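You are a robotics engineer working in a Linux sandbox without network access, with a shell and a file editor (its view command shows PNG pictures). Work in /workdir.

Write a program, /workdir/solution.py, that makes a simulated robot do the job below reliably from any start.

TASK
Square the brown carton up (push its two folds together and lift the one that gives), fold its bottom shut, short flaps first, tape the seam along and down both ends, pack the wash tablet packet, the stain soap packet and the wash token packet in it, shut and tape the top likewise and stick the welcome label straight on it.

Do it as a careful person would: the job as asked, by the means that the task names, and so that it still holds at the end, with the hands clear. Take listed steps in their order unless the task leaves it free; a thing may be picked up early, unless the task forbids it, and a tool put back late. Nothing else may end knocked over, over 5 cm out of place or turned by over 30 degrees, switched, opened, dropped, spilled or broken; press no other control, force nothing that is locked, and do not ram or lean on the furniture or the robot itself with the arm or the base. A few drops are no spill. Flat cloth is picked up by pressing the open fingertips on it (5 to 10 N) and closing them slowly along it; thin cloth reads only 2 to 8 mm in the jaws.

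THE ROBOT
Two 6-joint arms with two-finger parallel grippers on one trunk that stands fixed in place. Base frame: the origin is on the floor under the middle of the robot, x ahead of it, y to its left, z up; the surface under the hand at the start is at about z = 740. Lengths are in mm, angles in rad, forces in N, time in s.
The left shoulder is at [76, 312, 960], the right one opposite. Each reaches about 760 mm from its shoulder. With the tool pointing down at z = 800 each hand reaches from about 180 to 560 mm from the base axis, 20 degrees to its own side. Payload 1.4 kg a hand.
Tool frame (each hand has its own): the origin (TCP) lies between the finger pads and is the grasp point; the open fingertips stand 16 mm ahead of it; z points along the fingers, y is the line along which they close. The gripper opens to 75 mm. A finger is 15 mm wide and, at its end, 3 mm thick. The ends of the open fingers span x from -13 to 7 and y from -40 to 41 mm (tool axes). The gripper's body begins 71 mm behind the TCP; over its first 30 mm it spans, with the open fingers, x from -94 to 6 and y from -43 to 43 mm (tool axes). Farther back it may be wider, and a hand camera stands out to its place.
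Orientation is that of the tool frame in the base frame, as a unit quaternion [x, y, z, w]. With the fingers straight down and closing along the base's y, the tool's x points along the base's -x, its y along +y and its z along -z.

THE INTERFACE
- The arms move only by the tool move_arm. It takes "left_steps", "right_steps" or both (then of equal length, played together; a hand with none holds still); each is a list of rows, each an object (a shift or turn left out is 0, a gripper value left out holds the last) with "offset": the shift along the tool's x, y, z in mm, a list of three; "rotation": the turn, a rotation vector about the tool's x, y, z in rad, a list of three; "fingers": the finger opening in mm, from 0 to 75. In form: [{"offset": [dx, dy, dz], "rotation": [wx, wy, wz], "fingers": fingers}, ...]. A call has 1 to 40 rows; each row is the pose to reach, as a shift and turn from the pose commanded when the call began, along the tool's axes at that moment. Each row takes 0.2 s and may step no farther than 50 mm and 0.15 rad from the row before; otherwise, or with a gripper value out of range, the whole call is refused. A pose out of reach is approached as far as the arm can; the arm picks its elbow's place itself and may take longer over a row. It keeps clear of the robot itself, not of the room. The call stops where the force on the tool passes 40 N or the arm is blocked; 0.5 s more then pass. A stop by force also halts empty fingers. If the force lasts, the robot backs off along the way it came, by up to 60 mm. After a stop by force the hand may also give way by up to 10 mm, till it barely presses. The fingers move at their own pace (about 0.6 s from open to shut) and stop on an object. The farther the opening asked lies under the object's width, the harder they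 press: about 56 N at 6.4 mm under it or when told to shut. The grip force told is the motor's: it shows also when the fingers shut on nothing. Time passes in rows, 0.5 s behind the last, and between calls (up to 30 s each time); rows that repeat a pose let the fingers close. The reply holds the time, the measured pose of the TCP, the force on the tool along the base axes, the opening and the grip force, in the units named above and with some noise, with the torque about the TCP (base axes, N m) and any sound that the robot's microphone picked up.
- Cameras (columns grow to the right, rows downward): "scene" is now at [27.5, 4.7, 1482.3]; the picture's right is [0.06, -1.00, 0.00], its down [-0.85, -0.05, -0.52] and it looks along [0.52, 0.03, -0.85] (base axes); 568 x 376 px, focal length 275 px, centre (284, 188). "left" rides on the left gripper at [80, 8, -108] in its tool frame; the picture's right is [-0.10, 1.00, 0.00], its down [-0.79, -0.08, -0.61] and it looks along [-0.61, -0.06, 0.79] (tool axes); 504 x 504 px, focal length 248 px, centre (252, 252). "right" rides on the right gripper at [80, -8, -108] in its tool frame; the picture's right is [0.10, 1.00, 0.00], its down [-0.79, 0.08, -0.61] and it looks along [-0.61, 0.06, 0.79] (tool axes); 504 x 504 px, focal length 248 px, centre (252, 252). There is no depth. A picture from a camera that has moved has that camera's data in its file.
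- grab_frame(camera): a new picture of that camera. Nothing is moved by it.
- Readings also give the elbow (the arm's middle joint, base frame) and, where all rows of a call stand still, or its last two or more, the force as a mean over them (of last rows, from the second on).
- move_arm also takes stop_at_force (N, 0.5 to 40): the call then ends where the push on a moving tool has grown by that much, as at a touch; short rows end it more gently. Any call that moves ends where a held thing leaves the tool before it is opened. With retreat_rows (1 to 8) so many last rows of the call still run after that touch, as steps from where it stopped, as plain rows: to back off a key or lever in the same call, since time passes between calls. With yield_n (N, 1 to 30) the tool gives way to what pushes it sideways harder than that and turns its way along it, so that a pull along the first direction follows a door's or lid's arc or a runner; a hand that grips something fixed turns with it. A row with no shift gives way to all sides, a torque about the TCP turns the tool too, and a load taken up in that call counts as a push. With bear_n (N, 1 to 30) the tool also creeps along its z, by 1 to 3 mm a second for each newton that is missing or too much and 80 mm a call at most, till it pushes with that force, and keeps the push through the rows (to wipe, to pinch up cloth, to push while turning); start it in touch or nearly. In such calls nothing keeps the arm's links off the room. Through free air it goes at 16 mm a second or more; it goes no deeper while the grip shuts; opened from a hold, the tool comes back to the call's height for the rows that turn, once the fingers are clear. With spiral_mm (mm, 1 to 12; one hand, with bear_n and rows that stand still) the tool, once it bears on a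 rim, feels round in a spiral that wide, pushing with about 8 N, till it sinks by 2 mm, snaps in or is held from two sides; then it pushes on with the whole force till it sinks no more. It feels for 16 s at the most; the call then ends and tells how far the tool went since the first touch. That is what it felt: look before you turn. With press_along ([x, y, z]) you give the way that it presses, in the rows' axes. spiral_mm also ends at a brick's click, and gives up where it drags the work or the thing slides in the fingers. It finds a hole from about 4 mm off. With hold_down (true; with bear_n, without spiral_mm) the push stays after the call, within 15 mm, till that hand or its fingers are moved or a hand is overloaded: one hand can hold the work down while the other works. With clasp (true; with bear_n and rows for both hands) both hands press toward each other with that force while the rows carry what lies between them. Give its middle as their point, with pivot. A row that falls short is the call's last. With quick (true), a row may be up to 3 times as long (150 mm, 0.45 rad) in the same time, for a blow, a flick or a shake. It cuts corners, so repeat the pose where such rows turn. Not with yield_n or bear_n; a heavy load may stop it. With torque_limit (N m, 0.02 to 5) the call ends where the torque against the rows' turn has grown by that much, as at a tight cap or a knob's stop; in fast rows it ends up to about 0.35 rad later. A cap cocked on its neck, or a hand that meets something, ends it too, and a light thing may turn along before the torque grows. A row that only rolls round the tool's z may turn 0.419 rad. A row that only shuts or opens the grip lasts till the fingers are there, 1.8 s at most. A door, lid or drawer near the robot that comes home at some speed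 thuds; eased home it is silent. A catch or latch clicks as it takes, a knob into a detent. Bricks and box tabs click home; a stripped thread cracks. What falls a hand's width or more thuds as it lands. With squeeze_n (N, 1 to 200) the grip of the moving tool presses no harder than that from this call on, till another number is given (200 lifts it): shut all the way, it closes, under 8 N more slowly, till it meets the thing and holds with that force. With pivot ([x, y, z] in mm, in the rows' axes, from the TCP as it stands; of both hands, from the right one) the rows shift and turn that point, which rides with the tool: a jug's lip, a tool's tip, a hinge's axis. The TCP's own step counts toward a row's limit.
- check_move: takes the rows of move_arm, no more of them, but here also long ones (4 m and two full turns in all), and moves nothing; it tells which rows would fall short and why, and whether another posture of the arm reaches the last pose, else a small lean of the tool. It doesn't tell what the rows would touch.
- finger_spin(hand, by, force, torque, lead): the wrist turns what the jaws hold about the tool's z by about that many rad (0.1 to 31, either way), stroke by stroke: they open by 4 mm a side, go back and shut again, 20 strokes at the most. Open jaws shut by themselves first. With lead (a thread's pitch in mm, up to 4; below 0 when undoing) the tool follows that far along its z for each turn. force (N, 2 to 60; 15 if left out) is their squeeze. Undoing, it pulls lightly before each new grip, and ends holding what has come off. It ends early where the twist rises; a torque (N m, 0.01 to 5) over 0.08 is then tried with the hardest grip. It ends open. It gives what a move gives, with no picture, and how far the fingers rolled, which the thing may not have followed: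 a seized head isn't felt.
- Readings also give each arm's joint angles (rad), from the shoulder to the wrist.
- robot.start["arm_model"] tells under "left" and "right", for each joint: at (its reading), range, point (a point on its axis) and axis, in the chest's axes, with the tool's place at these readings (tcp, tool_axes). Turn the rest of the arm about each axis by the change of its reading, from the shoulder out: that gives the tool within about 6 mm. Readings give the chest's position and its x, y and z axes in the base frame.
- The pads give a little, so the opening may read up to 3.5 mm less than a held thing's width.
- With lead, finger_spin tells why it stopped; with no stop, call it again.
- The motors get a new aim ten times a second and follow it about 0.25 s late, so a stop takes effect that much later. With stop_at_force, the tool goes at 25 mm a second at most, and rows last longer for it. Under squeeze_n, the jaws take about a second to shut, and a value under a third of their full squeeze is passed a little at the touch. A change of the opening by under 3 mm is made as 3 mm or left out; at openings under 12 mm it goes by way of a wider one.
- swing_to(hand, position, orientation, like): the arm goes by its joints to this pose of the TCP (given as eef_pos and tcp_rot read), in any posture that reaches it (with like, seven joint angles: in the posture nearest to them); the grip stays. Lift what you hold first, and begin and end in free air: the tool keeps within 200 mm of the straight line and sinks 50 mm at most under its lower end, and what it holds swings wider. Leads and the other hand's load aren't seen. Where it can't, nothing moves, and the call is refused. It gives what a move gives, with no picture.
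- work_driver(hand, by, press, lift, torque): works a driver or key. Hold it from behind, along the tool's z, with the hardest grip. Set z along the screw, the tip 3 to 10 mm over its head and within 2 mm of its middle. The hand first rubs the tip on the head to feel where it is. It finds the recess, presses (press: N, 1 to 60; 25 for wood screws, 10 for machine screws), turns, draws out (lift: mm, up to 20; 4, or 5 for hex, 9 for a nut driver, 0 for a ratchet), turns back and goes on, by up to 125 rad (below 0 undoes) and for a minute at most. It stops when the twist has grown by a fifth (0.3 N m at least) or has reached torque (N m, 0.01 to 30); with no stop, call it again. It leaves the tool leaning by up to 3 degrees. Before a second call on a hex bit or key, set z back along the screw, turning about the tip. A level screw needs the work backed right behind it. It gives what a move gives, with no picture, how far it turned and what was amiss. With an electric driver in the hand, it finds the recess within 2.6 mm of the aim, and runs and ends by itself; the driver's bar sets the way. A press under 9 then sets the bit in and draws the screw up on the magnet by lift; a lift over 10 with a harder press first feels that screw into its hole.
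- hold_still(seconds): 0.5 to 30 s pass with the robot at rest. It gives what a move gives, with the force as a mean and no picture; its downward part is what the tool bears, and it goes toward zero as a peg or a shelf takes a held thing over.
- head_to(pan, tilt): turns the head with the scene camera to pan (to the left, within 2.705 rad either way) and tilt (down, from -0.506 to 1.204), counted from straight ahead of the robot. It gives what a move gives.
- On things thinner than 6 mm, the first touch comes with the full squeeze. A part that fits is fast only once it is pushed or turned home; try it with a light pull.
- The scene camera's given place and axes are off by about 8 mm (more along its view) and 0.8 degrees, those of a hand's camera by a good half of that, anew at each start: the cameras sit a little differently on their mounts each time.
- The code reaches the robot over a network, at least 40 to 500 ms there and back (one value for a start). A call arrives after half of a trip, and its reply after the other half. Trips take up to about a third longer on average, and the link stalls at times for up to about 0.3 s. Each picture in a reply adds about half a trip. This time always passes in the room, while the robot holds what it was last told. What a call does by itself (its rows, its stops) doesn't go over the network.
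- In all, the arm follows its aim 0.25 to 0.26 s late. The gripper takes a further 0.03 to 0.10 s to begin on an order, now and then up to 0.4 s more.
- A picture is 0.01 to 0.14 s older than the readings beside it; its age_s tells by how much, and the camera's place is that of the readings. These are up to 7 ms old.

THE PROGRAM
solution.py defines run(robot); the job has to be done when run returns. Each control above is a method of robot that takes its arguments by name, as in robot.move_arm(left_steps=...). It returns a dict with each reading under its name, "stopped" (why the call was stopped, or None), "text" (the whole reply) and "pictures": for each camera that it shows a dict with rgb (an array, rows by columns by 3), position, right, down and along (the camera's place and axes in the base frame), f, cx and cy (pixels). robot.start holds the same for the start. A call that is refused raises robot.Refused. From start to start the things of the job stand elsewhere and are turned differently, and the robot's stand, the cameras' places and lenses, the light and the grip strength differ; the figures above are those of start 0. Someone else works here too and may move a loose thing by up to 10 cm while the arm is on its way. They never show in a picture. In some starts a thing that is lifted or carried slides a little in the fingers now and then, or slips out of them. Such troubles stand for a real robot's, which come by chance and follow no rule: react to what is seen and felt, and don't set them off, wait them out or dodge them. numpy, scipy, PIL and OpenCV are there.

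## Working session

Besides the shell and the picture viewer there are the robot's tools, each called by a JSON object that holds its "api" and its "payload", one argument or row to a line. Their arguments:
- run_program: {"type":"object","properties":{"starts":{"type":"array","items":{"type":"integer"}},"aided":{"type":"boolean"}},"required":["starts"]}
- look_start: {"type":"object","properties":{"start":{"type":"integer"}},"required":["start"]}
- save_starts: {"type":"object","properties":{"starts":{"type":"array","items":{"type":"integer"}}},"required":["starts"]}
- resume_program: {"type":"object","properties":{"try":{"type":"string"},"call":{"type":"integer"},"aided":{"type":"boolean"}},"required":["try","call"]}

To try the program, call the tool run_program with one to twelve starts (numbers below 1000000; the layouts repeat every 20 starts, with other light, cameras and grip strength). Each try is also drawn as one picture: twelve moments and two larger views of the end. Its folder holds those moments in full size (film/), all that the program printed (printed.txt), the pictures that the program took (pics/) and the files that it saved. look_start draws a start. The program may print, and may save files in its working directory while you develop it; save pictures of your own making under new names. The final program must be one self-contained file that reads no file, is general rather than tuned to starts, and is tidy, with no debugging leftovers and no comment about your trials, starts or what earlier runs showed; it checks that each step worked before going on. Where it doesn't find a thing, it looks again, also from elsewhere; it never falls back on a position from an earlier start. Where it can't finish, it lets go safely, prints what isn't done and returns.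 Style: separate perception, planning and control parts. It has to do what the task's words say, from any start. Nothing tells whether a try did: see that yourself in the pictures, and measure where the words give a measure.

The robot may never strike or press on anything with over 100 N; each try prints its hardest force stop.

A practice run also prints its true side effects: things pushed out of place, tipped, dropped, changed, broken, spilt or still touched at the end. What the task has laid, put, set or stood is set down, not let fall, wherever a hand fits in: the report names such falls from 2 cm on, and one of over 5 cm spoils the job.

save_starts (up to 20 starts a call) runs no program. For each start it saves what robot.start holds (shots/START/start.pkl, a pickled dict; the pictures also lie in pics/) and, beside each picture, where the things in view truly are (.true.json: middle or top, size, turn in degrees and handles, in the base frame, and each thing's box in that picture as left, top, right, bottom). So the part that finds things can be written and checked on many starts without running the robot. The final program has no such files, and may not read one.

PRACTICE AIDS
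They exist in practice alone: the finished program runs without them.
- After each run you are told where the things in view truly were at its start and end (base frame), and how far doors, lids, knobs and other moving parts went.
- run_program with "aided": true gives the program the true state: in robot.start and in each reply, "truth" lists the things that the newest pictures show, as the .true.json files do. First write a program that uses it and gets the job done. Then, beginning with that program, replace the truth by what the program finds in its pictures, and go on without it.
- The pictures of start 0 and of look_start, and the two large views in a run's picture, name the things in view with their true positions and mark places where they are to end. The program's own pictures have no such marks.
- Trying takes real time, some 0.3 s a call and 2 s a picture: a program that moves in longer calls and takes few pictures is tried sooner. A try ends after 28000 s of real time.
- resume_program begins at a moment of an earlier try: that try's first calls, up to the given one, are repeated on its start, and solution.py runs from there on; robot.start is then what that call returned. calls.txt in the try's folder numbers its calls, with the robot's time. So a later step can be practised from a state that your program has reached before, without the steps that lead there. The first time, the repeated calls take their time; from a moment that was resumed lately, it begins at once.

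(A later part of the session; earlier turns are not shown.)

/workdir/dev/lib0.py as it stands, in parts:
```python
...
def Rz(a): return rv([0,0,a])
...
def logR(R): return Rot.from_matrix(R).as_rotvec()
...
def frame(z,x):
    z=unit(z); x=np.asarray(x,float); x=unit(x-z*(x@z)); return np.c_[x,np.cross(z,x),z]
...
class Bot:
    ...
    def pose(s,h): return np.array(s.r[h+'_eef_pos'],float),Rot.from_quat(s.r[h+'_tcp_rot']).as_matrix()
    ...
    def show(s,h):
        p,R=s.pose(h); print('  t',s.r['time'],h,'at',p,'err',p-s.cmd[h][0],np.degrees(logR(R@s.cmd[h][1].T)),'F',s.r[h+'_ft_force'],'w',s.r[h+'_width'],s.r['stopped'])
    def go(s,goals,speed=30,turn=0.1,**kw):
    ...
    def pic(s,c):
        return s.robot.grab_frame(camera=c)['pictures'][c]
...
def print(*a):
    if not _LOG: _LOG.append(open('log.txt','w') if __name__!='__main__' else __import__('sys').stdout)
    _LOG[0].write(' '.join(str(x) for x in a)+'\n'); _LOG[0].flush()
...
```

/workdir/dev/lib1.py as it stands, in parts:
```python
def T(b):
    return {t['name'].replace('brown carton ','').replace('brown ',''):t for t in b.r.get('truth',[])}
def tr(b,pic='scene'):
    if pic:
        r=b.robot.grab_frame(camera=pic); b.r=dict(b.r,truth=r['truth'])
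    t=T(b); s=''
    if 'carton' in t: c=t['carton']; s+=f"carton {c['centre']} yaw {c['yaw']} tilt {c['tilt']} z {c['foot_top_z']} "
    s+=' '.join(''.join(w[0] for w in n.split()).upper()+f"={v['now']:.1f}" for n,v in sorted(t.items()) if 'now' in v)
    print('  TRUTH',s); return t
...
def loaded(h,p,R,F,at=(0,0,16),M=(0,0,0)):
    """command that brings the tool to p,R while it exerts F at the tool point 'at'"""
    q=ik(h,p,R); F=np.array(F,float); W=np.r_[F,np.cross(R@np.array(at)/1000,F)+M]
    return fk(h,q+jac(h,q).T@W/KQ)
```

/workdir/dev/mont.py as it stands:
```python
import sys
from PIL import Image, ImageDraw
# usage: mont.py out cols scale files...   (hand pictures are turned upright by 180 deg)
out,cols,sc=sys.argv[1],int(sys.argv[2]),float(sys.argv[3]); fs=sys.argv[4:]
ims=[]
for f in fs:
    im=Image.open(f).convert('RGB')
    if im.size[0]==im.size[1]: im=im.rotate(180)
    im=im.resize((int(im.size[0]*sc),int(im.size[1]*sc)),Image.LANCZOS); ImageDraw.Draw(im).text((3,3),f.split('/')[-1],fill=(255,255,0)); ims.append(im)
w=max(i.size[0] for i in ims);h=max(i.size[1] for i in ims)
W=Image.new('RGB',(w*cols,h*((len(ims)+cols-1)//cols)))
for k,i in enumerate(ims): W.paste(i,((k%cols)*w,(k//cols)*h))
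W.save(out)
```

View /tmp/a.png

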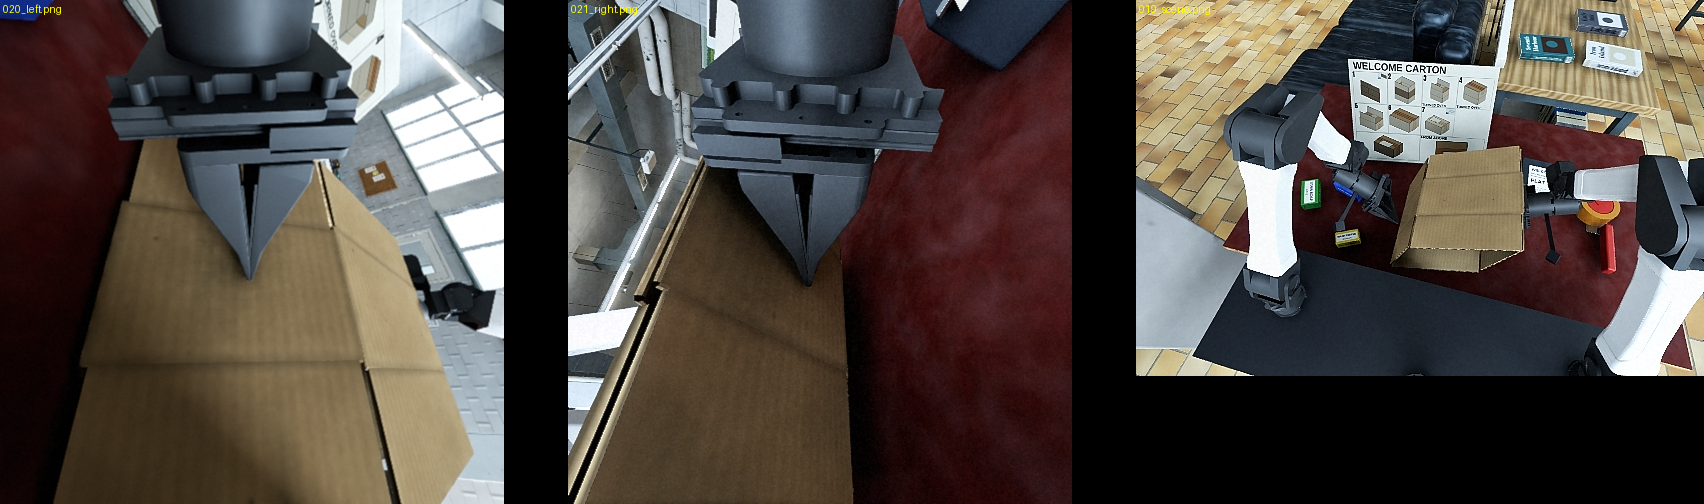

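```bash
cd /workdir/dev; python3 - <<'EOF'
s=open('lib1.py').read()
s=s.replace("""    s+=' '.join(''.join(w[0] for w in n.split()).upper()+f"={v['now']:.1f}" for n,v in sorted(t.items()) if 'now' in v)""",
"""    A={''.join(w[0] for w in n.split()).upper():v['now'] for n,v in sorted(t.items()) if 'now' in v}
    W=A.get('LW',A.get('RW',180-A.get('BW',999)))
    s+=f'W={W:.1f} '+' '.join(f'{k}={v:.0f}' for k,v in A.items() if k[-1]=='F' and abs(v)>0.7)""")
open('lib1.py','w').write(s)
s=open('lib0.py').read()
s=s.replace("""print('  t',s.r['time'],h,'at',p,'err',p-s.cmd[h][0],np.degrees(logR(R@s.cmd[h][1].T)),'F',s.r[h+'_ft_force'],'w',s.r[h+'_width'],s.r['stopped'])""",
"""print('  t',s.r['time'],h[0],np.round(p).astype(int),'err',np.round(p-s.cmd[h][0]).astype(int),'F',np.round(s.r[h+'_ft_force']).astype(int),'w',s.r[h+'_width'],s.r['stopped'] or '')""")
open('lib0.py','w').write(s)
EOF
cat > e2.py <<'EOF'
def run(robot):
    b=Bot(robot); t=tr(b); c=t['carton']; a=np.radians(c['yaw']); ex=Rz(a)[:,0]; ey=Rz(a)[:,1]; ez=np.array([0,0,1.]); o=np.array([*c['centre'][:2],740.])
    RLf=lambda tl:frame(-ez*np.cos(np.radians(tl))+ex*np.sin(np.radians(tl)),-ey)
    RRf=lambda tl:frame(-ez*np.cos(np.radians(tl))-ex*np.sin(np.radians(tl)),-ey)
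    RL=RLf(45); RR=RRf(45)
    tipL=lambda x,z:o+ex*x+ez*z-RL[:,2]*16
    tipR=lambda x,z:o+ex*x+ez*z-RR[:,2]*16
    b.go({'left':(tipL(-125,130),RL,0),'right':(tipR(275,130),RR,0)})
    b.go({'left':(tipL(-125,20),RL,0),'right':(tipR(275,20),RR,0)})
    b.go({'left':(tipL(-125,0),RL,0),'right':(tipR(275,0),RR,0)})
    b.go({'left':(tipL(-110,0),RL,0),'right':(tipR(260,0),RR,0)})
    for F,z in [(6,0),(12,10),(14,20)]:
        b.go({'left':(*loaded('left',tipL(-112,0),RL,ex*F),0),'right':(*loaded('right',tipR(262,z),RR,-ex*F),0)},speed=10); tr(b,None)
    def arc(an,F):
        an=np.radians(an); d=ex*np.cos(an/2.5)+ez*np.sin(an/2.5)
        b.go({'left':(*loaded('left',tipL(-112,0),RL,ex*F-ez*2),0),'right':(*loaded('right',tipR(110+152*np.cos(an)+3*np.sin(an),148*np.sin(an)),RR,-d*F),0)},speed=8); tr(b,None)
    for an,F in [(15,9),(25,6),(35,5),(45,4),(60,4),(75,4),(90,4),(75,0),(60,0),(45,0),(30,0)]: arc(an,F)
    tr(b)
    robot.hold_still(seconds=5); tr(b)
    for an,F in [(60,2),(75,4),(90,4),(100,4),(110,4),(120,4)]: arc(an,F)
    tr(b); b.pic('left'); b.pic('right')
    for an,F in [(105,0),(90,0),(75,0),(60,0),(45,0)]: arc(an,F)
    robot.hold_still(seconds=5); tr(b)
EOF
cat lib0.py lib1.py e2.py > ../solution.py
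cat > last.sh <<'EOF'
#!/bin/bash
# last.sh "left:-1 scene:-2 ..." [cols] [scale]: montage of pictures of the latest run
R=$(ls -d /workdir/runs/* | tail -1); F=""
for s in $1; do c=${s%%:*}; i=${s##*:}; F="$F $(python3 -c "import glob;f=sorted(glob.glob('$R/pics/*_$c.png'),key=lambda s:int(s.split('/')[-1].split('_')[0]));print(f[$i])")"; done
python3 /workdir/dev/mont.py /tmp/a.png ${2:-3} ${3:-1} $F
EOF
chmod +x last.sh
```

```text
(no output)
```

{"api": "run_program", "payload": {
  "starts": [2],
  "aided": true
}}

```text
start 2: the program ran to its end; ended at 66 s after 38 calls; force stops 0; side effects: wc carton left is still touched; wc tablets is still touched; picture: runs/008_start2/film.png
truly, at the start (base frame, mm): brown carton middle [334.0, 103.0, 742.0], turned -88.0 degrees; wash tablet packet middle [406.0, 318.0, 758.0], turned 73.0 degrees; brown carton inside top [289.0, 102.0, 818.0], turned -88.0 degrees; stain soap packet middle [351.0, 425.0, 755.0], turned -156.0 degrees; wash token packet middle [246.0, 266.0, 755.0], turned -65.0 degrees; welcome label middle [516.0, -228.0, 815.0], turned -92.0 degrees; brown carton back bottom flap middle [249.0, -49.0, 751.0], turned to 0.0 degrees (shut 90.0, open 0.0); brown carton back wall middle [338.0, -47.0, 751.0], turned to 178.0 degrees (shut 90.0, open 0.0); brown carton front bottom flap middle [245.0, 101.0, 742.0], turned to 0.0 degrees (shut 90.0, open 0.0); brown carton left bottom flap middle [248.0, 136.0, 748.0], turned to 0.0 degrees (shut 90.0, open 0.0); brown carton left wall middle [333.0, 138.0, 748.0], turned to 2.0 degrees (shut 90.0, open 0.0); brown carton back top flap middle [427.0, -44.0, 751.0], turned to 0.0 degrees (shut 90.0, open 0.0); brown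 carton front top flap middle [422.0, 106.0, 742.0], turned to 0.0 degrees (shut 90.0, open 0.0); brown carton left top flap middle [417.0, 141.0, 748.0], turned to 0.0 degrees (shut 90.0, open 0.0); leaflet middle [645.0, 157.0, 873.0], turned -80.0 degrees; label feeder middle [542.0, -229.0, 777.0], turned -92.0 degrees
truly, at the end (base frame, mm): brown carton middle [334.0, 110.0, 742.0], turned -89.0 degrees; wash tablet packet middle [413.0, 308.0, 758.0], turned 73.0 degrees; brown carton inside top [289.0, 109.0, 818.0], turned -89.0 degrees; stain soap packet middle [351.0, 425.0, 755.0], turned -156.0 degrees; wash token packet middle [246.0, 266.0, 755.0], turned -65.0 degrees; welcome label middle [516.0, -228.0, 815.0], turned -92.0 degrees; brown carton left wall middle [333.0, 145.0, 748.0], turned to 2.0 degrees (shut 90.0, open 0.0); brown carton left bottom flap middle [248.0, 143.0, 748.0], turned to 0.0 degrees (shut 90.0, open 0.0); brown carton left top flap middle [418.0, 148.0, 748.0], turned to 0.0 degrees (shut 90.0, open 0.0); brown carton right wall middle [339.0, -75.0, 744.0], turned to 2.0 degrees (shut 90.0, open 0.0); brown carton front bottom flap middle [245.0, 108.0, 742.0], turned to 0.0 degrees (shut 90.0, open 0.0); brown carton back wall middle [338.0, -40.0, 751.0], turned to 178.0 degrees (shut 90.0, open 0.0); brown carton front top flap middle [423.0, 113.0, 742.0], turned to 0.0 degrees (shut 90.0, open 0.0); brown carton right top flap middle [424.0, -73.0, 744.0], turned to -0.0 degrees (shut 90.0, open 0.0); brown carton right bottom flap middle [254.0, -77.0, 744.0], turned to -0.0 degrees (shut 90.0, open 0.0); brown carton back top flap middle [427.0, -37.0, 751.0], turned to 0.0 degrees (shut 90.0, open 0.0)
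truly, parts that move: brown carton back bottom flap turns from 90 (shut) to 0 (open) degrees: 0 at the start, 0 to 0 on the way, 0 at the end; brown carton back wall turns from 90 (shut) to 0 (open) degrees: 178 at the start, 178 to 178 on the way, 178 at the end; brown carton front bottom flap turns from 90 (shut) to 0 (open) degrees: 0 at the start, 0 to 0 on the way, 0 at the end; brown carton left bottom flap turns from 90 (shut) to 0 (open) degrees: 0 at the start, 0 to 0 on the way, 0 at the end; brown carton left wall turns from 90 (shut) to 0 (open) degrees: 2 at the start, 2 to 2 on the way, 2 at the end; brown carton back top flap turns from 90 (shut) to 0 (open) degrees: 0 at the start, 0 to 0 on the way, 0 at the end; brown carton front top flap turns from 90 (shut) to 0 (open) degrees: 0 at the start, 0 to 0 on the way, 0 at the end; brown carton left top flap turns from 90 (shut) to 0 (open) degrees: 0 at the start, 0 to 0 on the way, 0 at the end
```

```bash
cd /workdir/dev; R=$(ls -d ../runs/* | tail -1); tail -n +10 $R/log.txt | grep -v ' l \[' | cut -c1-130; ./last.sh "left:-1 right:-1 scene:-2"
```

```text
  t 7.9 r [ 340 -159  758] err [ 0 -4 -3] F [0 0 1] w 0.0 
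  TRUTH carton [333.0, 109.0, 742.0] yaw -88.0 tilt 0 z [740.0, 743.0] W=2.0 
  t 9.4 r [ 338 -142  780] err [ 1 -2 -2] F [ 0  0 -1] w 0.0 
  TRUTH carton [333.0, 109.0, 742.0] yaw -88.0 tilt 0 z [740.0, 743.0] W=2.0 
  t 10.7 r [ 334 -137  792] err [-1 -1 -4] F [0 0 0] w 0.0 
  TRUTH carton [333.0, 109.0, 742.0] yaw -88.0 tilt 0 z [740.0, 743.0] W=2.0 
  t 12.1 r [ 338 -144  800] err [ 0  1 -2] F [ 1  1 -1] w 0.0 
  TRUTH carton [333.0, 109.0, 742.0] yaw -88.0 tilt 0 z [740.0, 743.0] W=2.0 
  t 13.5 r [ 340 -144  819] err [ 0  0 -2] F [ 0  0 -1] w 0.0 
  TRUTH carton [333.0, 109.0, 742.0] yaw -88.0 tilt 0 z [740.0, 743.0] W=2.0 
  t 15.0 r [ 339 -134  839] err [-1  0 -2] F [-1  1 -1] w 0.0 
  TRUTH carton [333.0, 109.0, 742.0] yaw -88.0 tilt 0 z [740.0, 743.0] W=2.0 
  t 16.4 r [ 339 -120  856] err [-1  0 -2] F [0 0 0] w 0.0 
  TRUTH carton [333.0, 109.0, 742.0] yaw -88.0 tilt 0 z [740.0, 743.0] W=2.0 
  t 18.3 r [338 -92 878] err [-2 -2 -2] F [ 1  0 -1] w 0.0 
  TRUTH carton [333.0, 109.0, 742.0] yaw -88.0 tilt 0 z [740.0, 743.0] W=2.0 
  t 20.1 r [336 -57 890] err [-3 -2 -3] F [ 1 -1 -1] w 0.0 
  TRUTH carton [333.0, 109.0, 742.0] yaw -88.0 tilt 0 z [740.0, 743.0] W=2.0 
  t 22.0 r [335 -18 897] err [-1 -1  1] F [-2 -1  0] w 0.0 
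  TRUTH carton [333.0, 109.0, 742.0] yaw -88.0 tilt 0 z [740.0, 743.0] W=2.0 
  t 24.0 r [340 -59 891] err [ 0  2 -3] F [3 1 0] w 0.0 
  TRUTH carton [333.0, 109.0, 742.0] yaw -88.0 tilt 0 z [740.0, 743.0] W=2.0 
  t 25.9 r [342 -96 881] err [1 1 2] F [-2  1  0] w 0.0 
  TRUTH carton [333.0, 109.0, 742.0] yaw -88.0 tilt 0 z [740.0, 743.0] W=2.0 
  t 27.7 r [ 344 -128  857] err [2 0 1] F [1 0 0] w 0.0 
  TRUTH carton [333.0, 109.0, 742.0] yaw -88.0 tilt 0 z [740.0, 743.0] W=2.0 
  t 29.6 r [ 343 -152  826] err [ 0 -1  0] F [0 1 0] w 0.0 
  TRUTH carton [333.0, 109.0, 742.0] yaw -88.0 tilt 0 z [740.0, 743.0] W=2.0 
  TRUTH carton [333.0, 109.0, 742.0] yaw -88.0 tilt 0 z [740.0, 743.0] W=2.0 
  TRUTH carton [333.0, 110.0, 742.0] yaw -88.0 tilt 0 z [740.0, 743.0] W=2.0 
  t 39.3 r [339 -95 876] err [-1 -1 -4] F [ 0  0 -1] w 0.0 
  TRUTH carton [333.0, 110.0, 742.0] yaw -88.0 tilt 0 z [740.0, 743.0] W=2.0 
  t 41.4 r [336 -56 891] err [-2 -1 -2] F [1 0 0] w 0.0 
  TRUTH carton [334.0, 110.0, 742.0] yaw -88.0 tilt 0 z [740.0, 743.0] W=2.0 
  t 43.2 r [335 -18 897] err [-1 -1  1] F [-2 -2 -1] w 0.0 
  TRUTH carton [334.0, 110.0, 742.0] yaw -88.0 tilt 0 z [740.0, 743.0] W=2.0 
  t 44.9 r [334   7 892] err [-1 -1  0] F [-4 -3  1] w 0.0 
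  TRUTH carton [334.0, 110.0, 742.0] yaw -88.0 tilt 0 z [740.0, 743.0] W=2.0 
  t 46.5 r [333  30 885] err [-1 -3  1] F [0 0 0] w 0.0 
  TRUTH carton [334.0, 110.0, 742.0] yaw -88.0 tilt 0 z [740.0, 743.0] W=2.0 
  t 48.1 r [332  54 873] err [-1 -2  1] F [-3 -2  1] w 0.0 
  TRUTH carton [334.0, 110.0, 742.0] yaw -88.0 tilt 0 z [740.0, 743.0] W=2.0 
  TRUTH carton [334.0, 110.0, 742.0] yaw -88.0 tilt 0 z [740.0, 743.0] W=2.0 
  t 51.8 r [338  19 892] err [ 1  1 -3] F [1 1 1] w 0.0 
  TRUTH carton [334.0, 109.0, 742.0] yaw -88.0 tilt 0 z [740.0, 743.0] W=2.0 
  t 53.6 r [339 -20 897] err [ 0  1 -2] F [0 0 1] w 0.0 
  TRUTH carton [334.0, 110.0, 742.0] yaw -88.0 tilt 0 z [740.0, 743.0] W=2.0 
  t 55.5 r [341 -59 892] err [ 1  2 -2] F [0 1 0] w 0.0 
  TRUTH carton [334.0, 110.0, 742.0] yaw -88.0 tilt 0 z [740.0, 743.0] W=2.0 
  t 57.3 r [343 -96 881] err [2 1 1] F [-1  0  0] w 0.0 
  TRUTH carton [334.0, 110.0, 742.0] yaw -88.0 tilt 0 z [740.0, 743.0] W=2.0 
  t 59.1 r [ 344 -127  857] err [2 1 1] F [0 0 1] w 0.0 
  TRUTH carton [334.0, 110.0, 742.0] yaw -88.0 tilt 0 z [740.0, 743.0] W=2.0 
  TRUTH carton [334.0, 110.0, 742.0] yaw -89.0 tilt 0 z [740.0, 743.0] W=2.0 
```

View /tmp/a.png

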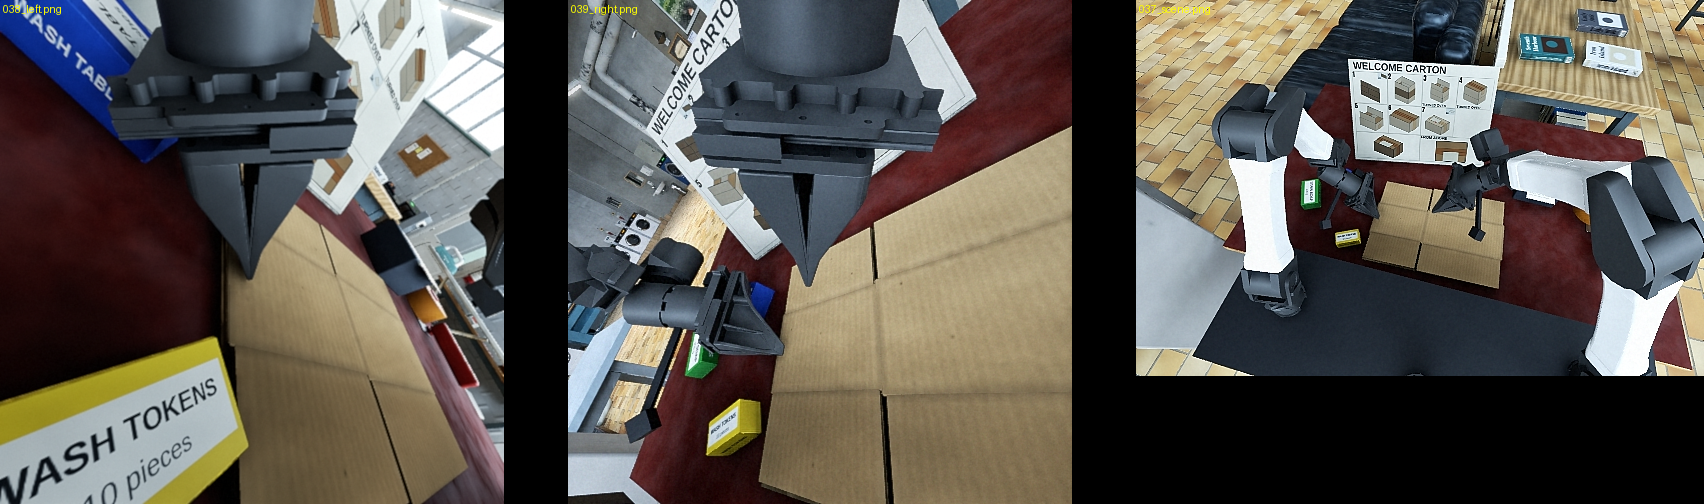

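{"api": "run_program", "payload": {
  "starts": [14],
  "aided": true
}}

```text
start 14: the program ran to its end; ended at 62 s after 38 calls; force stops 1, the hardest at 41 N; side effects: none; picture: runs/009_start14/film.png
truly, at the start (base frame, mm): brown carton middle [347.0, -61.0, 742.0], turned -85.0 degrees; wash tablet packet middle [373.0, 198.0, 758.0], turned 111.0 degrees; brown carton inside top [303.0, -65.0, 818.0], turned -85.0 degrees; stain soap packet middle [559.0, 298.0, 755.0], turned -155.0 degrees; wash token packet middle [264.0, 206.0, 755.0], turned 177.0 degrees; welcome label middle [557.0, -359.0, 815.0], turned -92.0 degrees; brown carton back bottom flap middle [273.0, -219.0, 751.0], turned to 0.0 degrees (shut 90.0, open 0.0); brown carton back wall middle [361.0, -210.0, 751.0], turned to 178.0 degrees (shut 90.0, open 0.0); brown carton front bottom flap middle [259.0, -69.0, 742.0], turned to 0.0 degrees (shut 90.0, open 0.0); brown carton left bottom flap middle [259.0, -34.0, 748.0], turned to 0.0 degrees (shut 90.0, open 0.0); brown carton left wall middle [344.0, -26.0, 748.0], turned to 2.0 degrees (shut 90.0, open 0.0); brown carton back top flap middle [450.0, -202.0, 751.0], turned to 0.0 degrees (shut 90.0, open 0.0); brown carton front top flap middle [436.0, -53.0, 742.0], turned to 0.0 degrees (shut 90.0, open 0.0); brown carton left top flap middle [428.0, -18.0, 748.0], turned to 0.0 degrees (shut 90.0, open 0.0); label feeder middle [583.0, -360.0, 777.0], turned -92.0 degrees; leaflet middle [708.0, -3.0, 873.0], turned -86.0 degrees
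truly, at the end (base frame, mm): brown carton middle [353.0, -60.0, 742.0], turned -84.0 degrees; wash tablet packet middle [373.0, 198.0, 758.0], turned 111.0 degrees; brown carton inside top [308.0, -65.0, 819.0], turned -84.0 degrees; stain soap packet middle [559.0, 298.0, 755.0], turned -155.0 degrees; wash token packet middle [264.0, 206.0, 755.0], turned 177.0 degrees; welcome label middle [557.0, -359.0, 815.0], turned -92.0 degrees; brown carton left wall middle [349.0, -25.0, 748.0], turned to 2.0 degrees (shut 90.0, open 0.0); brown carton left bottom flap middle [265.0, -34.0, 748.0], turned to 0.3 degrees (shut 90.0, open 0.0); brown carton left top flap middle [434.0, -16.0, 748.0], turned to 0.3 degrees (shut 90.0, open 0.0); brown carton front bottom flap middle [264.0, -69.0, 742.0], turned to -0.0 degrees (shut 90.0, open 0.0); brown carton front top flap middle [441.0, -51.0, 742.0], turned to 0.1 degrees (shut 90.0, open 0.0); brown carton right wall middle [372.0, -244.0, 744.0], turned to 2.0 degrees (shut 90.0, open 0.0); brown carton back wall middle [368.0, -209.0, 751.0], turned to 178.0 degrees (shut 90.0, open 0.0); brown carton right bottom flap middle [287.0, -253.0, 744.0], turned to -0.1 degrees (shut 90.0, open 0.0); brown carton right top flap middle [456.0, -235.0, 744.0], turned to -0.1 degrees (shut 90.0, open 0.0); brown carton back bottom flap middle [280.0, -218.0, 751.0], turned to 0.4 degrees (shut 90.0, open 0.0)
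truly, parts that move: brown carton back bottom flap turns from 90 (shut) to 0 (open) degrees: 0 at the start, 0 to 0.4 on the way, 0.4 at the end; brown carton back wall turns from 90 (shut) to 0 (open) degrees: 178 at the start, 177.9 to 178 on the way, 178 at the end; brown carton front bottom flap turns from 90 (shut) to 0 (open) degrees: 0 at the start, 0 to 0 on the way, -0 at the end; brown carton left bottom flap turns from 90 (shut) to 0 (open) degrees: 0 at the start, 0 to 0.3 on the way, 0.3 at the end; brown carton left wall turns from 90 (shut) to 0 (open) degrees: 2 at the start, 2 to 2.1 on the way, 2 at the end; brown carton back top flap turns from 90 (shut) to 0 (open) degrees: 0 at the start, 0 to 0 on the way, 0 at the end; brown carton front top flap turns from 90 (shut) to 0 (open) degrees: 0 at the start, 0 to 0.1 on the way, 0.1 at the end; brown carton left top flap turns from 90 (shut) to 0 (open) degrees: 0 at the start, 0 to 0.3 on the way, 0.3 at the end
```

```bash
cd /workdir/dev; R=$(ls -d ../runs/* | tail -1); tail -n +6 $R/log.txt | grep -v ' l \[' | cut -c1-130 | sed 's/TRUTH carton//' | paste - - ; ./last.sh "left:-1 right:-1 scene:-2"
```

```text
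  t 6.3 r [ 369 -347  755] err [-3 -1  3] F [-2  0  3] w 0.0 	  t 7.2 r [ 372 -338  755] err [ 2 -7  3] F [ 3 -4  1] w 0.0 
  t 8.5 r [ 371 -328  756] err [  7 -17  -6] F [ 2 -5  0] w 0.0 	   [347.0, -61.0, 742.0] yaw -85.0 tilt 0 z [740.0, 744.0] W=2.0 
  t 10.0 r [ 370 -327  762] err [ 12 -36 -22] F [  2 -12  -1] w 0.0 	   [347.0, -61.0, 743.0] yaw -85.0 tilt 1 z [740.0, 747.0] W=2.0 
  t 11.1 r [ 369 -326  772] err [ 12 -41 -26] F [  4 -12  -2] w 0.0 	   [347.0, -61.0, 746.0] yaw -85.0 tilt 2 z [740.0, 753.0] W=2.0 
  t 12.7 r [ 368 -326  787] err [  6 -28 -16] F [-3 -4  1] w 0.0 	   [348.0, -61.0, 751.0] yaw -85.0 tilt 5 z [740.0, 762.0] W=2.0 
  t 14.0 r [ 369 -324  808] err [  4 -22 -13] F [ 1 -6 -1] w 0.0 	   [348.0, -60.0, 757.0] yaw -85.0 tilt 8 z [740.0, 775.0] W=2.0 
  t 15.3 r [ 373 -318  830] err [  8 -25 -11] F [ 1 -7  1] w 0.0 	   [349.0, -58.0, 764.0] yaw -84.0 tilt 12 z [740.0, 788.0] W=2.0 
  t 16.7 r [ 375 -312  848] err [ 11 -31 -10] F [ 2 -9  2] w 0.0 	   [350.0, -56.0, 769.0] yaw -84.0 tilt 15 z [740.0, 799.0] W=2.0 
  t 18.4 r [ 384 -297  870] err [ 22 -45 -10] F [  2 -15   4] w 0.0 	   [353.0, -52.0, 777.0] yaw -82.0 tilt 19 z [740.0, 814.0] W=2.0 
  t 20.1 r [ 365 -224  890] err [ 6 -7 -4] F [ 2 -2  1] w 0.0 	   [349.0, -40.0, 803.0] yaw -83.0 tilt 34 z [740.0, 866.0] W=2.1 
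  t 21.8 r [ 365 -195  921] err [  9 -16  24] F [  1 -16  13] w 0.0 	   [349.0, -32.0, 813.0] yaw -83.0 tilt 40 z [740.0, 885.0] W=2.1 
  t 23.7 r [ 360 -223  896] err [-1  1  1] F [-1  0  0] w 0.0 	   [349.0, -38.0, 805.0] yaw -84.0 tilt 35 z [740.0, 869.0] W=2.1 
  t 25.4 r [ 365 -261  880] err [0 0 1] F [-2  1  0] w 0.0 	   [349.0, -46.0, 792.0] yaw -84.0 tilt 27 z [740.0, 845.0] W=2.1 
  t 27.1 r [ 368 -292  856] err [ 0 -1  0] F [-2  1  1] w 0.0 	   [350.0, -52.0, 778.0] yaw -84.0 tilt 19 z [740.0, 816.0] W=2.1 
  t 28.8 r [ 368 -314  826] err [-1  0  1] F [0 1 1] w 0.0 	   [350.0, -55.0, 765.0] yaw -84.0 tilt 12 z [740.0, 790.0] W=2.1 
   [350.0, -55.0, 765.0] yaw -84.0 tilt 12 z [740.0, 790.0] W=2.1 	   [350.0, -55.0, 765.0] yaw -84.0 tilt 12 z [740.0, 789.0] W=2.1 
  t 38.0 r [ 366 -265  877] err [ 2 -9 -3] F [ 0 -2  1] w 0.0 	   [350.0, -46.0, 790.0] yaw -84.0 tilt 26 z [740.0, 839.0] W=2.1 
  t 39.9 r [ 360 -220  897] err [ 1 -4  3] F [-1 -2  2] w 0.0 	   [351.0, -39.0, 805.0] yaw -84.0 tilt 36 z [740.0, 871.0] W=2.1 
  t 41.6 r [ 365 -196  921] err [  9 -16  24] F [  1 -17  14] w 0.0 	   [352.0, -33.0, 813.0] yaw -84.0 tilt 40 z [740.0, 886.0] W=2.1 
  t 43.1 r [ 371 -170  945] err [ 18 -16  51] F [  0 -22  21] w 0.0 	   [353.0, -27.0, 820.0] yaw -82.0 tilt 45 z [740.0, 900.0] W=2.1 
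  t 44.6 r [ 369 -148  968] err [ 18 -19  83] F [-2  0  0] w 0.0 stopped in row 4 (right hand): the force on the tool passed its l	   [351.0, -21.0, 825.0] yaw -82.0 tilt 50 z [740.0, 911.0] W=2.0 
  t 46.1 r [ 382 -134  974] err [ 33 -28 100] F [  4 -10  10] w 0.0 	   [354.0, -17.0, 828.0] yaw -80.0 tilt 52 z [740.0, 916.0] W=2.0 
   [354.0, -16.0, 828.0] yaw -80.0 tilt 53 z [740.0, 917.0] W=2.0 	  t 48.9 r [ 374 -167  966] err [ 19 -21  72] F [0 0 0] w 0.0 
   [352.0, -23.0, 823.0] yaw -82.0 tilt 48 z [740.0, 905.0] W=2.0 	  t 50.6 r [ 372 -208  962] err [ 14 -23  63] F [-2  1 -1] w 0.0 
   [351.0, -31.0, 814.0] yaw -83.0 tilt 42 z [740.0, 889.0] W=2.0 	  t 52.3 r [ 372 -246  951] err [ 11 -22  56] F [0 1 0] w 0.0 
   [351.0, -38.0, 805.0] yaw -84.0 tilt 36 z [740.0, 870.0] W=2.0 	  t 54.0 r [ 373 -280  929] err [  8 -20  50] F [-1  1 -1] w 0.0 
   [352.0, -44.0, 795.0] yaw -84.0 tilt 29 z [740.0, 850.0] W=2.0 	  t 55.7 r [ 373 -305  904] err [  6 -14  48] F [-1  1  0] w 0.0 
   [353.0, -60.0, 742.0] yaw -84.0 tilt 0 z [740.0, 744.0] W=2.0 	   [353.0, -60.0, 742.0] yaw -84.0 tilt 0 z [740.0, 744.0] W=2.0 
```

View /tmp/a.png

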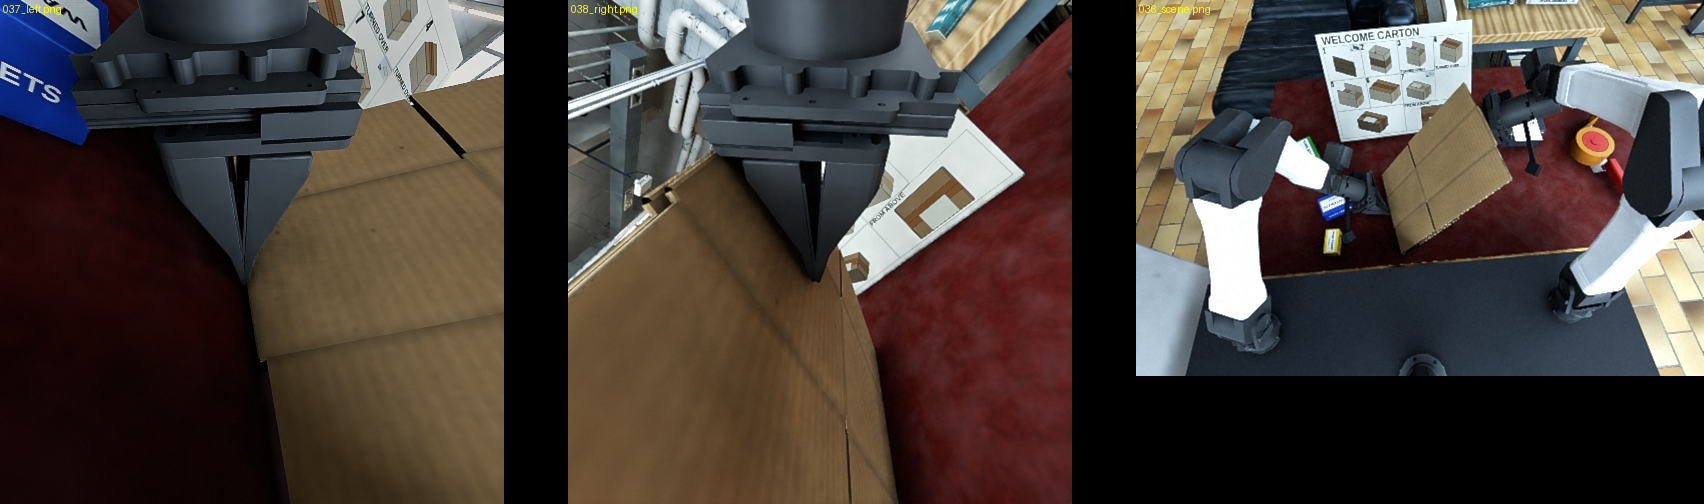

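```bash
cd /workdir/dev; cat >> lib1.py <<'EOF'
def W(b):
    t=T(b)
    for n,k in(('left wall',0),('right wall',0),('back wall',1)):
        if n in t: return round(180-t[n]['now'] if k else t[n]['now'],1)
def cframe(b):
    c=T(b)['carton']; a=np.radians(c['yaw']); return np.array([*c['centre'][:2],740.]),Rz(a)[:,0],Rz(a)[:,1]
ez=np.array([0,0,1.])
def tip(b,h):
    p,R=b.pose(h); return p+16*R[:,2]
EOF
cat > e2.py <<'EOF'
def run(robot):
    b=Bot(robot); t=tr(b); o,ex,ey=cframe(b)
    RLf=lambda tl:frame(-ez*np.cos(np.radians(tl))+ex*np.sin(np.radians(tl)),-ey)
    RRf=lambda tl:frame(-ez*np.cos(np.radians(tl))-ex*np.sin(np.radians(tl)),-ey)
    RL=RLf(40); RR=RRf(40)
    tipL=lambda x,z:o+ex*x+ez*z-RL[:,2]*16
    tipR=lambda x,z:o+ex*x+ez*z-RR[:,2]*16
    b.go({'left':(tipL(-125,130),RL,0),'right':(tipR(275,130),RR,0)})
    b.go({'left':(tipL(-125,20),RL,0),'right':(tipR(275,20),RR,0)})
    b.go({'left':(tipL(-125,-5),RL,0),'right':(tipR(275,-5),RR,0)})
    zl=tip(b,'left')[2]-740; zr=tip(b,'right')[2]-740; print('RES table',zl,zr)
    for hr in [0,2,4,6,8,10,12]:
        o,ex,ey=cframe(b)
        b.go({'left':(tipL(-122,zl-1),RL,0),'right':(tipR(275,zr+hr),RR,0)})
        b.go({'left':(tipL(-110,zl-1),RL,0),'right':(tipR(258,zr+hr),RR,0)})
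        s=f'RES hr {hr} z {tip(b,"left")[2]-740-zl:.1f} {tip(b,"right")[2]-740-zr:.1f} x {(tip(b,"left")-o)@ex:.1f} {(tip(b,"right")-o)@ex:.1f}:'
        for F,z in [(6,0),(8,10),(12,12),(16,12),(22,12),(30,12),(8,0)]:
            b.go({'left':(*loaded('left',tipL(-112,zl-1),RL,ex*F),0),'right':(*loaded('right',tipR(262,zr+hr+z),RR,-ex*F),0)},speed=15)
            s+=f' F{F}:W{W(b)},z{tip(b,"right")[2]-740-zr:.0f}'
            if F==6: b.pic('right')
        b.go({'left':(tipL(-120,zl-1),RL,0),'right':(tipR(272,zr+hr),RR,0)})
        print(s,'end',W(b))
EOF
cat lib0.py lib1.py e2.py > ../solution.py
```

```text
(no output)
```

{"api": "run_program", "payload": {
  "starts": [14],
  "aided": true
}}

```text
start 14: the program ran to its end; ended at 92 s after 81 calls; force stops 0; side effects: none; picture: runs/010_start14/film.png
truly, at the start (base frame, mm): brown carton middle [347.0, -61.0, 742.0], turned -85.0 degrees; wash tablet packet middle [373.0, 198.0, 758.0], turned 111.0 degrees; brown carton inside top [303.0, -65.0, 818.0], turned -85.0 degrees; stain soap packet middle [559.0, 298.0, 755.0], turned -155.0 degrees; wash token packet middle [264.0, 206.0, 755.0], turned 177.0 degrees; welcome label middle [557.0, -359.0, 815.0], turned -92.0 degrees; brown carton back bottom flap middle [273.0, -219.0, 751.0], turned to 0.0 degrees (shut 90.0, open 0.0); brown carton back wall middle [361.0, -210.0, 751.0], turned to 178.0 degrees (shut 90.0, open 0.0); brown carton front bottom flap middle [259.0, -69.0, 742.0], turned to 0.0 degrees (shut 90.0, open 0.0); brown carton left bottom flap middle [259.0, -34.0, 748.0], turned to 0.0 degrees (shut 90.0, open 0.0); brown carton left wall middle [344.0, -26.0, 748.0], turned to 2.0 degrees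 (shut 90.0, open 0.0); brown carton back top flap middle [450.0, -202.0, 751.0], turned to 0.0 degrees (shut 90.0, open 0.0); brown carton front top flap middle [436.0, -53.0, 742.0], turned to 0.0 degrees (shut 90.0, open 0.0); brown carton left top flap middle [428.0, -18.0, 748.0], turned to 0.0 degrees (shut 90.0, open 0.0); label feeder middle [583.0, -360.0, 777.0], turned -92.0 degrees; leaflet middle [708.0, -3.0, 873.0], turned -86.0 degrees
truly, at the end (base frame, mm): brown carton middle [353.0, -77.0, 742.0], turned -88.0 degrees; wash tablet packet middle [373.0, 198.0, 758.0], turned 111.0 degrees; brown carton inside top [308.0, -79.0, 818.0], turned -88.0 degrees; stain soap packet middle [559.0, 298.0, 755.0], turned -155.0 degrees; wash token packet middle [264.0, 206.0, 755.0], turned 177.0 degrees; welcome label middle [557.0, -359.0, 815.0], turned -92.0 degrees; brown carton right wall middle [360.0, -262.0, 744.0], turned to 2.0 degrees (shut 90.0, open 0.0); brown carton left wall middle [351.0, -42.0, 748.0], turned to 2.0 degrees (shut 90.0, open 0.0); brown carton back wall middle [359.0, -227.0, 751.0], turned to 178.0 degrees (shut 90.0, open 0.0); brown carton right bottom flap middle [276.0, -266.0, 744.0], turned to 0.0 degrees (shut 90.0, open 0.0); brown carton left bottom flap middle [267.0, -46.0, 748.0], turned to 0.0 degrees (shut 90.0, open 0.0); brown carton left top flap middle [436.0, -39.0, 748.0], turned to 0.1 degrees (shut 90.0, open 0.0); brown carton back top flap middle [448.0, -223.0, 751.0], turned to 0.0 degrees (shut 90.0, open 0.0); brown carton back bottom flap middle [270.0, -231.0, 751.0], turned to 0.0 degrees (shut 90.0, open 0.0); brown carton front bottom flap middle [264.0, -81.0, 742.0], turned to 0.0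 degrees (shut 90.0, open 0.0); brown carton front top flap middle [442.0, -74.0, 742.0], turned to 0.1 degrees (shut 90.0, open 0.0)
truly, parts that move: brown carton back bottom flap turns from 90 (shut) to 0 (open) degrees: 0 at the start, 0 to 0 on the way, 0 at the end; brown carton back wall turns from 90 (shut) to 0 (open) degrees: 178 at the start, 168.8 to 178 on the way, 178 at the end; brown carton front bottom flap turns from 90 (shut) to 0 (open) degrees: 0 at the start, 0 to 0 on the way, 0 at the end; brown carton left bottom flap turns from 90 (shut) to 0 (open) degrees: 0 at the start, 0 to 0 on the way, 0 at the end; brown carton left wall turns from 90 (shut) to 0 (open) degrees: 2 at the start, 2 to 11.1 on the way, 2 at the end; brown carton back top flap turns from 90 (shut) to 0 (open) degrees: 0 at the start, 0 to 0 on the way, 0 at the end; brown carton front top flap turns from 90 (shut) to 0 (open) degrees: 0 at the start, 0 to 0.2 on the way, 0.1 at the end; brown carton left top flap turns from 90 (shut) to 0 (open) degrees: 0 at the start, 0 to 0.1 on the way, 0.1 at the end
```

```bash
cd /workdir/dev; R=$(ls -d ../runs/* | tail -1); grep RES $R/log.txt; python3 - <<EOF
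import glob
from PIL import Image
fs=sorted(glob.glob('$R/pics/*_right.png'))[1:]
W=Image.new('RGB',(400*4,400*2))
for i,f in enumerate(fs): W.paste(Image.open(f).rotate(180).crop((200,230,300,330)).resize((400,400),Image.BICUBIC),(i%4*400,i//4*400))
W.save('/tmp/a.png')
EOF
```

```text
RES table 3.5056014034764758 2.547317540263066
RES hr 0 z 1.7 0.5 x -109.8 262.0: F6:W2.0,z3 F8:W2.0,z8 F12:W2.0,z13 F16:W2.0,z14 F22:W2.0,z16 F30:W2.0,z18 F8:W2.0,z2 end 2.0
RES hr 2 z 2.2 0.1 x -110.7 259.7: F6:W2.0,z5 F8:W2.0,z13 F12:W2.0,z16 F16:W2.0,z16 F22:W2.0,z19 F30:W2.0,z20 F8:W2.0,z8 end 2.0
RES hr 4 z 1.8 2.8 x -111.0 260.0: F6:W2.0,z7 F8:W2.0,z14 F12:W2.0,z19 F16:W2.0,z20 F22:W2.0,z22 F30:W2.0,z24 F8:W2.1,z7 end 2.0
RES hr 6 z 1.3 4.3 x -110.8 259.3: F6:W2.0,z7 F8:W2.0,z18 F12:W6.3,z20 F16:W7.7,z22 F22:W7.8,z24 F30:W10.0,z29 F8:W3.5,z11 end 2.0
RES hr 8 z 1.1 5.0 x -110.9 260.8: F6:W2.0,z9 F8:W2.0,z17 F12:W5.9,z23 F16:W8.7,z25 F22:W10.0,z29 F30:W11.1,z32 F8:W5.2,z15 end 2.0
RES hr 10 z 0.8 8.8 x -114.1 259.7: F6:W2.0,z21 F8:W2.0,z32 F12:W2.0,z45 F16:W2.0,z54 F22:W2.0,z69 F30:W2.0,z90 F8:W2.0,z28 end 2.0
RES hr 12 z 1.2 9.9 x -110.2 257.9: F6:W2.0,z24 F8:W2.0,z36 F12:W2.0,z48 F16:W2.0,z57 F22:W2.0,z74 F30:W2.0,z95 F8:W2.0,z29 end 2.0
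```

View /tmp/a.png

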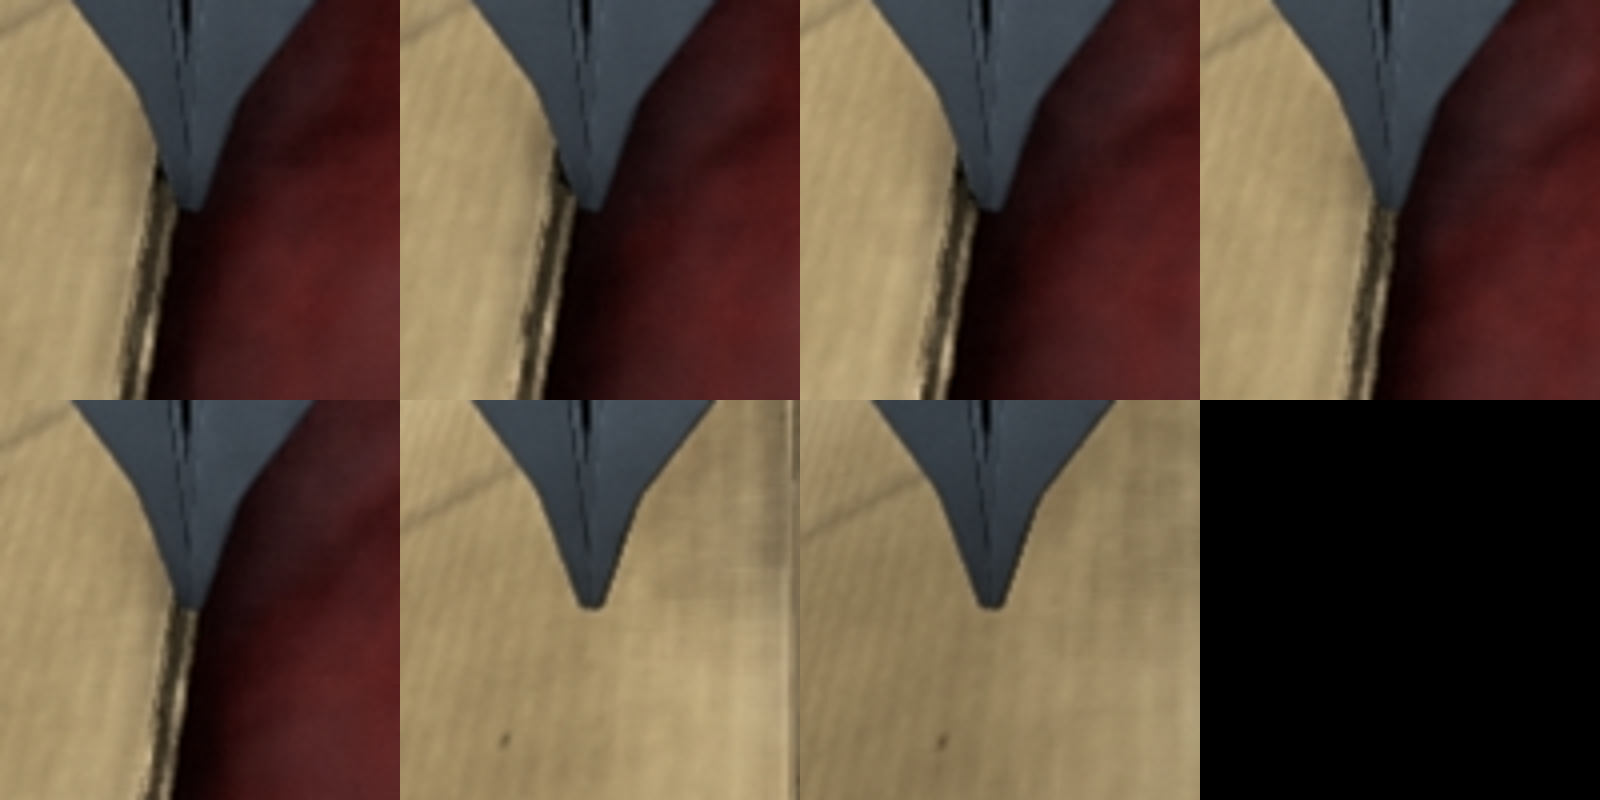

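```bash
cd /workdir/dev; cat > e2.py <<'EOF'
def run(robot):
    b=Bot(robot); t=tr(b); o,ex,ey=cframe(b)
    RLf=lambda tl:frame(-ez*np.cos(np.radians(tl))+ex*np.sin(np.radians(tl)),-ey)
    RRf=lambda tl:frame(-ez*np.cos(np.radians(tl))-ex*np.sin(np.radians(tl)),-ey)
    RL=RLf(40); RR=RRf(40)
    tipL=lambda x,z:o+ex*x+ez*z-RL[:,2]*16
    tipR=lambda x,z:o+ex*x+ez*z-RR[:,2]*16
    b.go({'left':(tipL(-125,130),RL,0),'right':(tipR(275,130),RR,0)})
    b.go({'left':(tipL(-125,20),RL,0),'right':(tipR(275,20),RR,0)})
    b.go({'left':(tipL(-125,-5),RL,0),'right':(tipR(275,-5),RR,0)})
    zl=tip(b,'left')[2]-740; zr=tip(b,'right')[2]-740; hr=7.5
    b.go({'left':(tipL(-122,zl-1),RL,0),'right':(tipR(275,zr+hr),RR,0)})
    b.go({'left':(tipL(-110,zl-1),RL,0),'right':(tipR(258,zr+hr),RR,0)})
    for F,z in [(6,0),(8,10),(12,12),(16,12)]:
        b.go({'left':(*loaded('left',tipL(-112,zl-1),RL,ex*F),0),'right':(*loaded('right',tipR(262,zr+hr+z),RR,-ex*F),0)},speed=15)
    def arc(an,F):
        a=np.radians(an); d=ex*np.cos(a/2.5)+ez*np.sin(a/2.5)
        b.go({'left':(*loaded('left',tipL(-112,zl-1),RL,ex*F-ez*1),0),'right':(*loaded('right',tipR(110+152*np.cos(a)+3*np.sin(a),zr+3+148*np.sin(a)),RR,-d*F),0)},speed=8)
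        print('RES',an,F,'W',W(b),'F',b.r['right_ft_force'],b.r['left_ft_force'],T(b)['carton']['centre'],T(b)['carton']['tilt'])
    for an,F in [(15,9),(25,6),(35,5),(45,4),(60,4),(75,4),(90,4),(75,0),(60,0),(45,0),(30,0)]: arc(an,F)
    robot.hold_still(seconds=5); tr(b); print('RES',W(b))
    RL=RLf(55)
    for an,F in [(45,2),(60,2),(75,4),(90,4),(100,4),(110,4),(120,4),(130,4)]: arc(an,F)
    tr(b); b.pic('left'); b.pic('right')
    for an,F in [(120,0),(105,0),(90,0),(75,0),(60,0),(45,0)]: arc(an,F)
    robot.hold_still(seconds=5); tr(b); print('RES',W(b))
EOF
cat lib0.py lib1.py e2.py > ../solution.py
```

```text
(no output)
```

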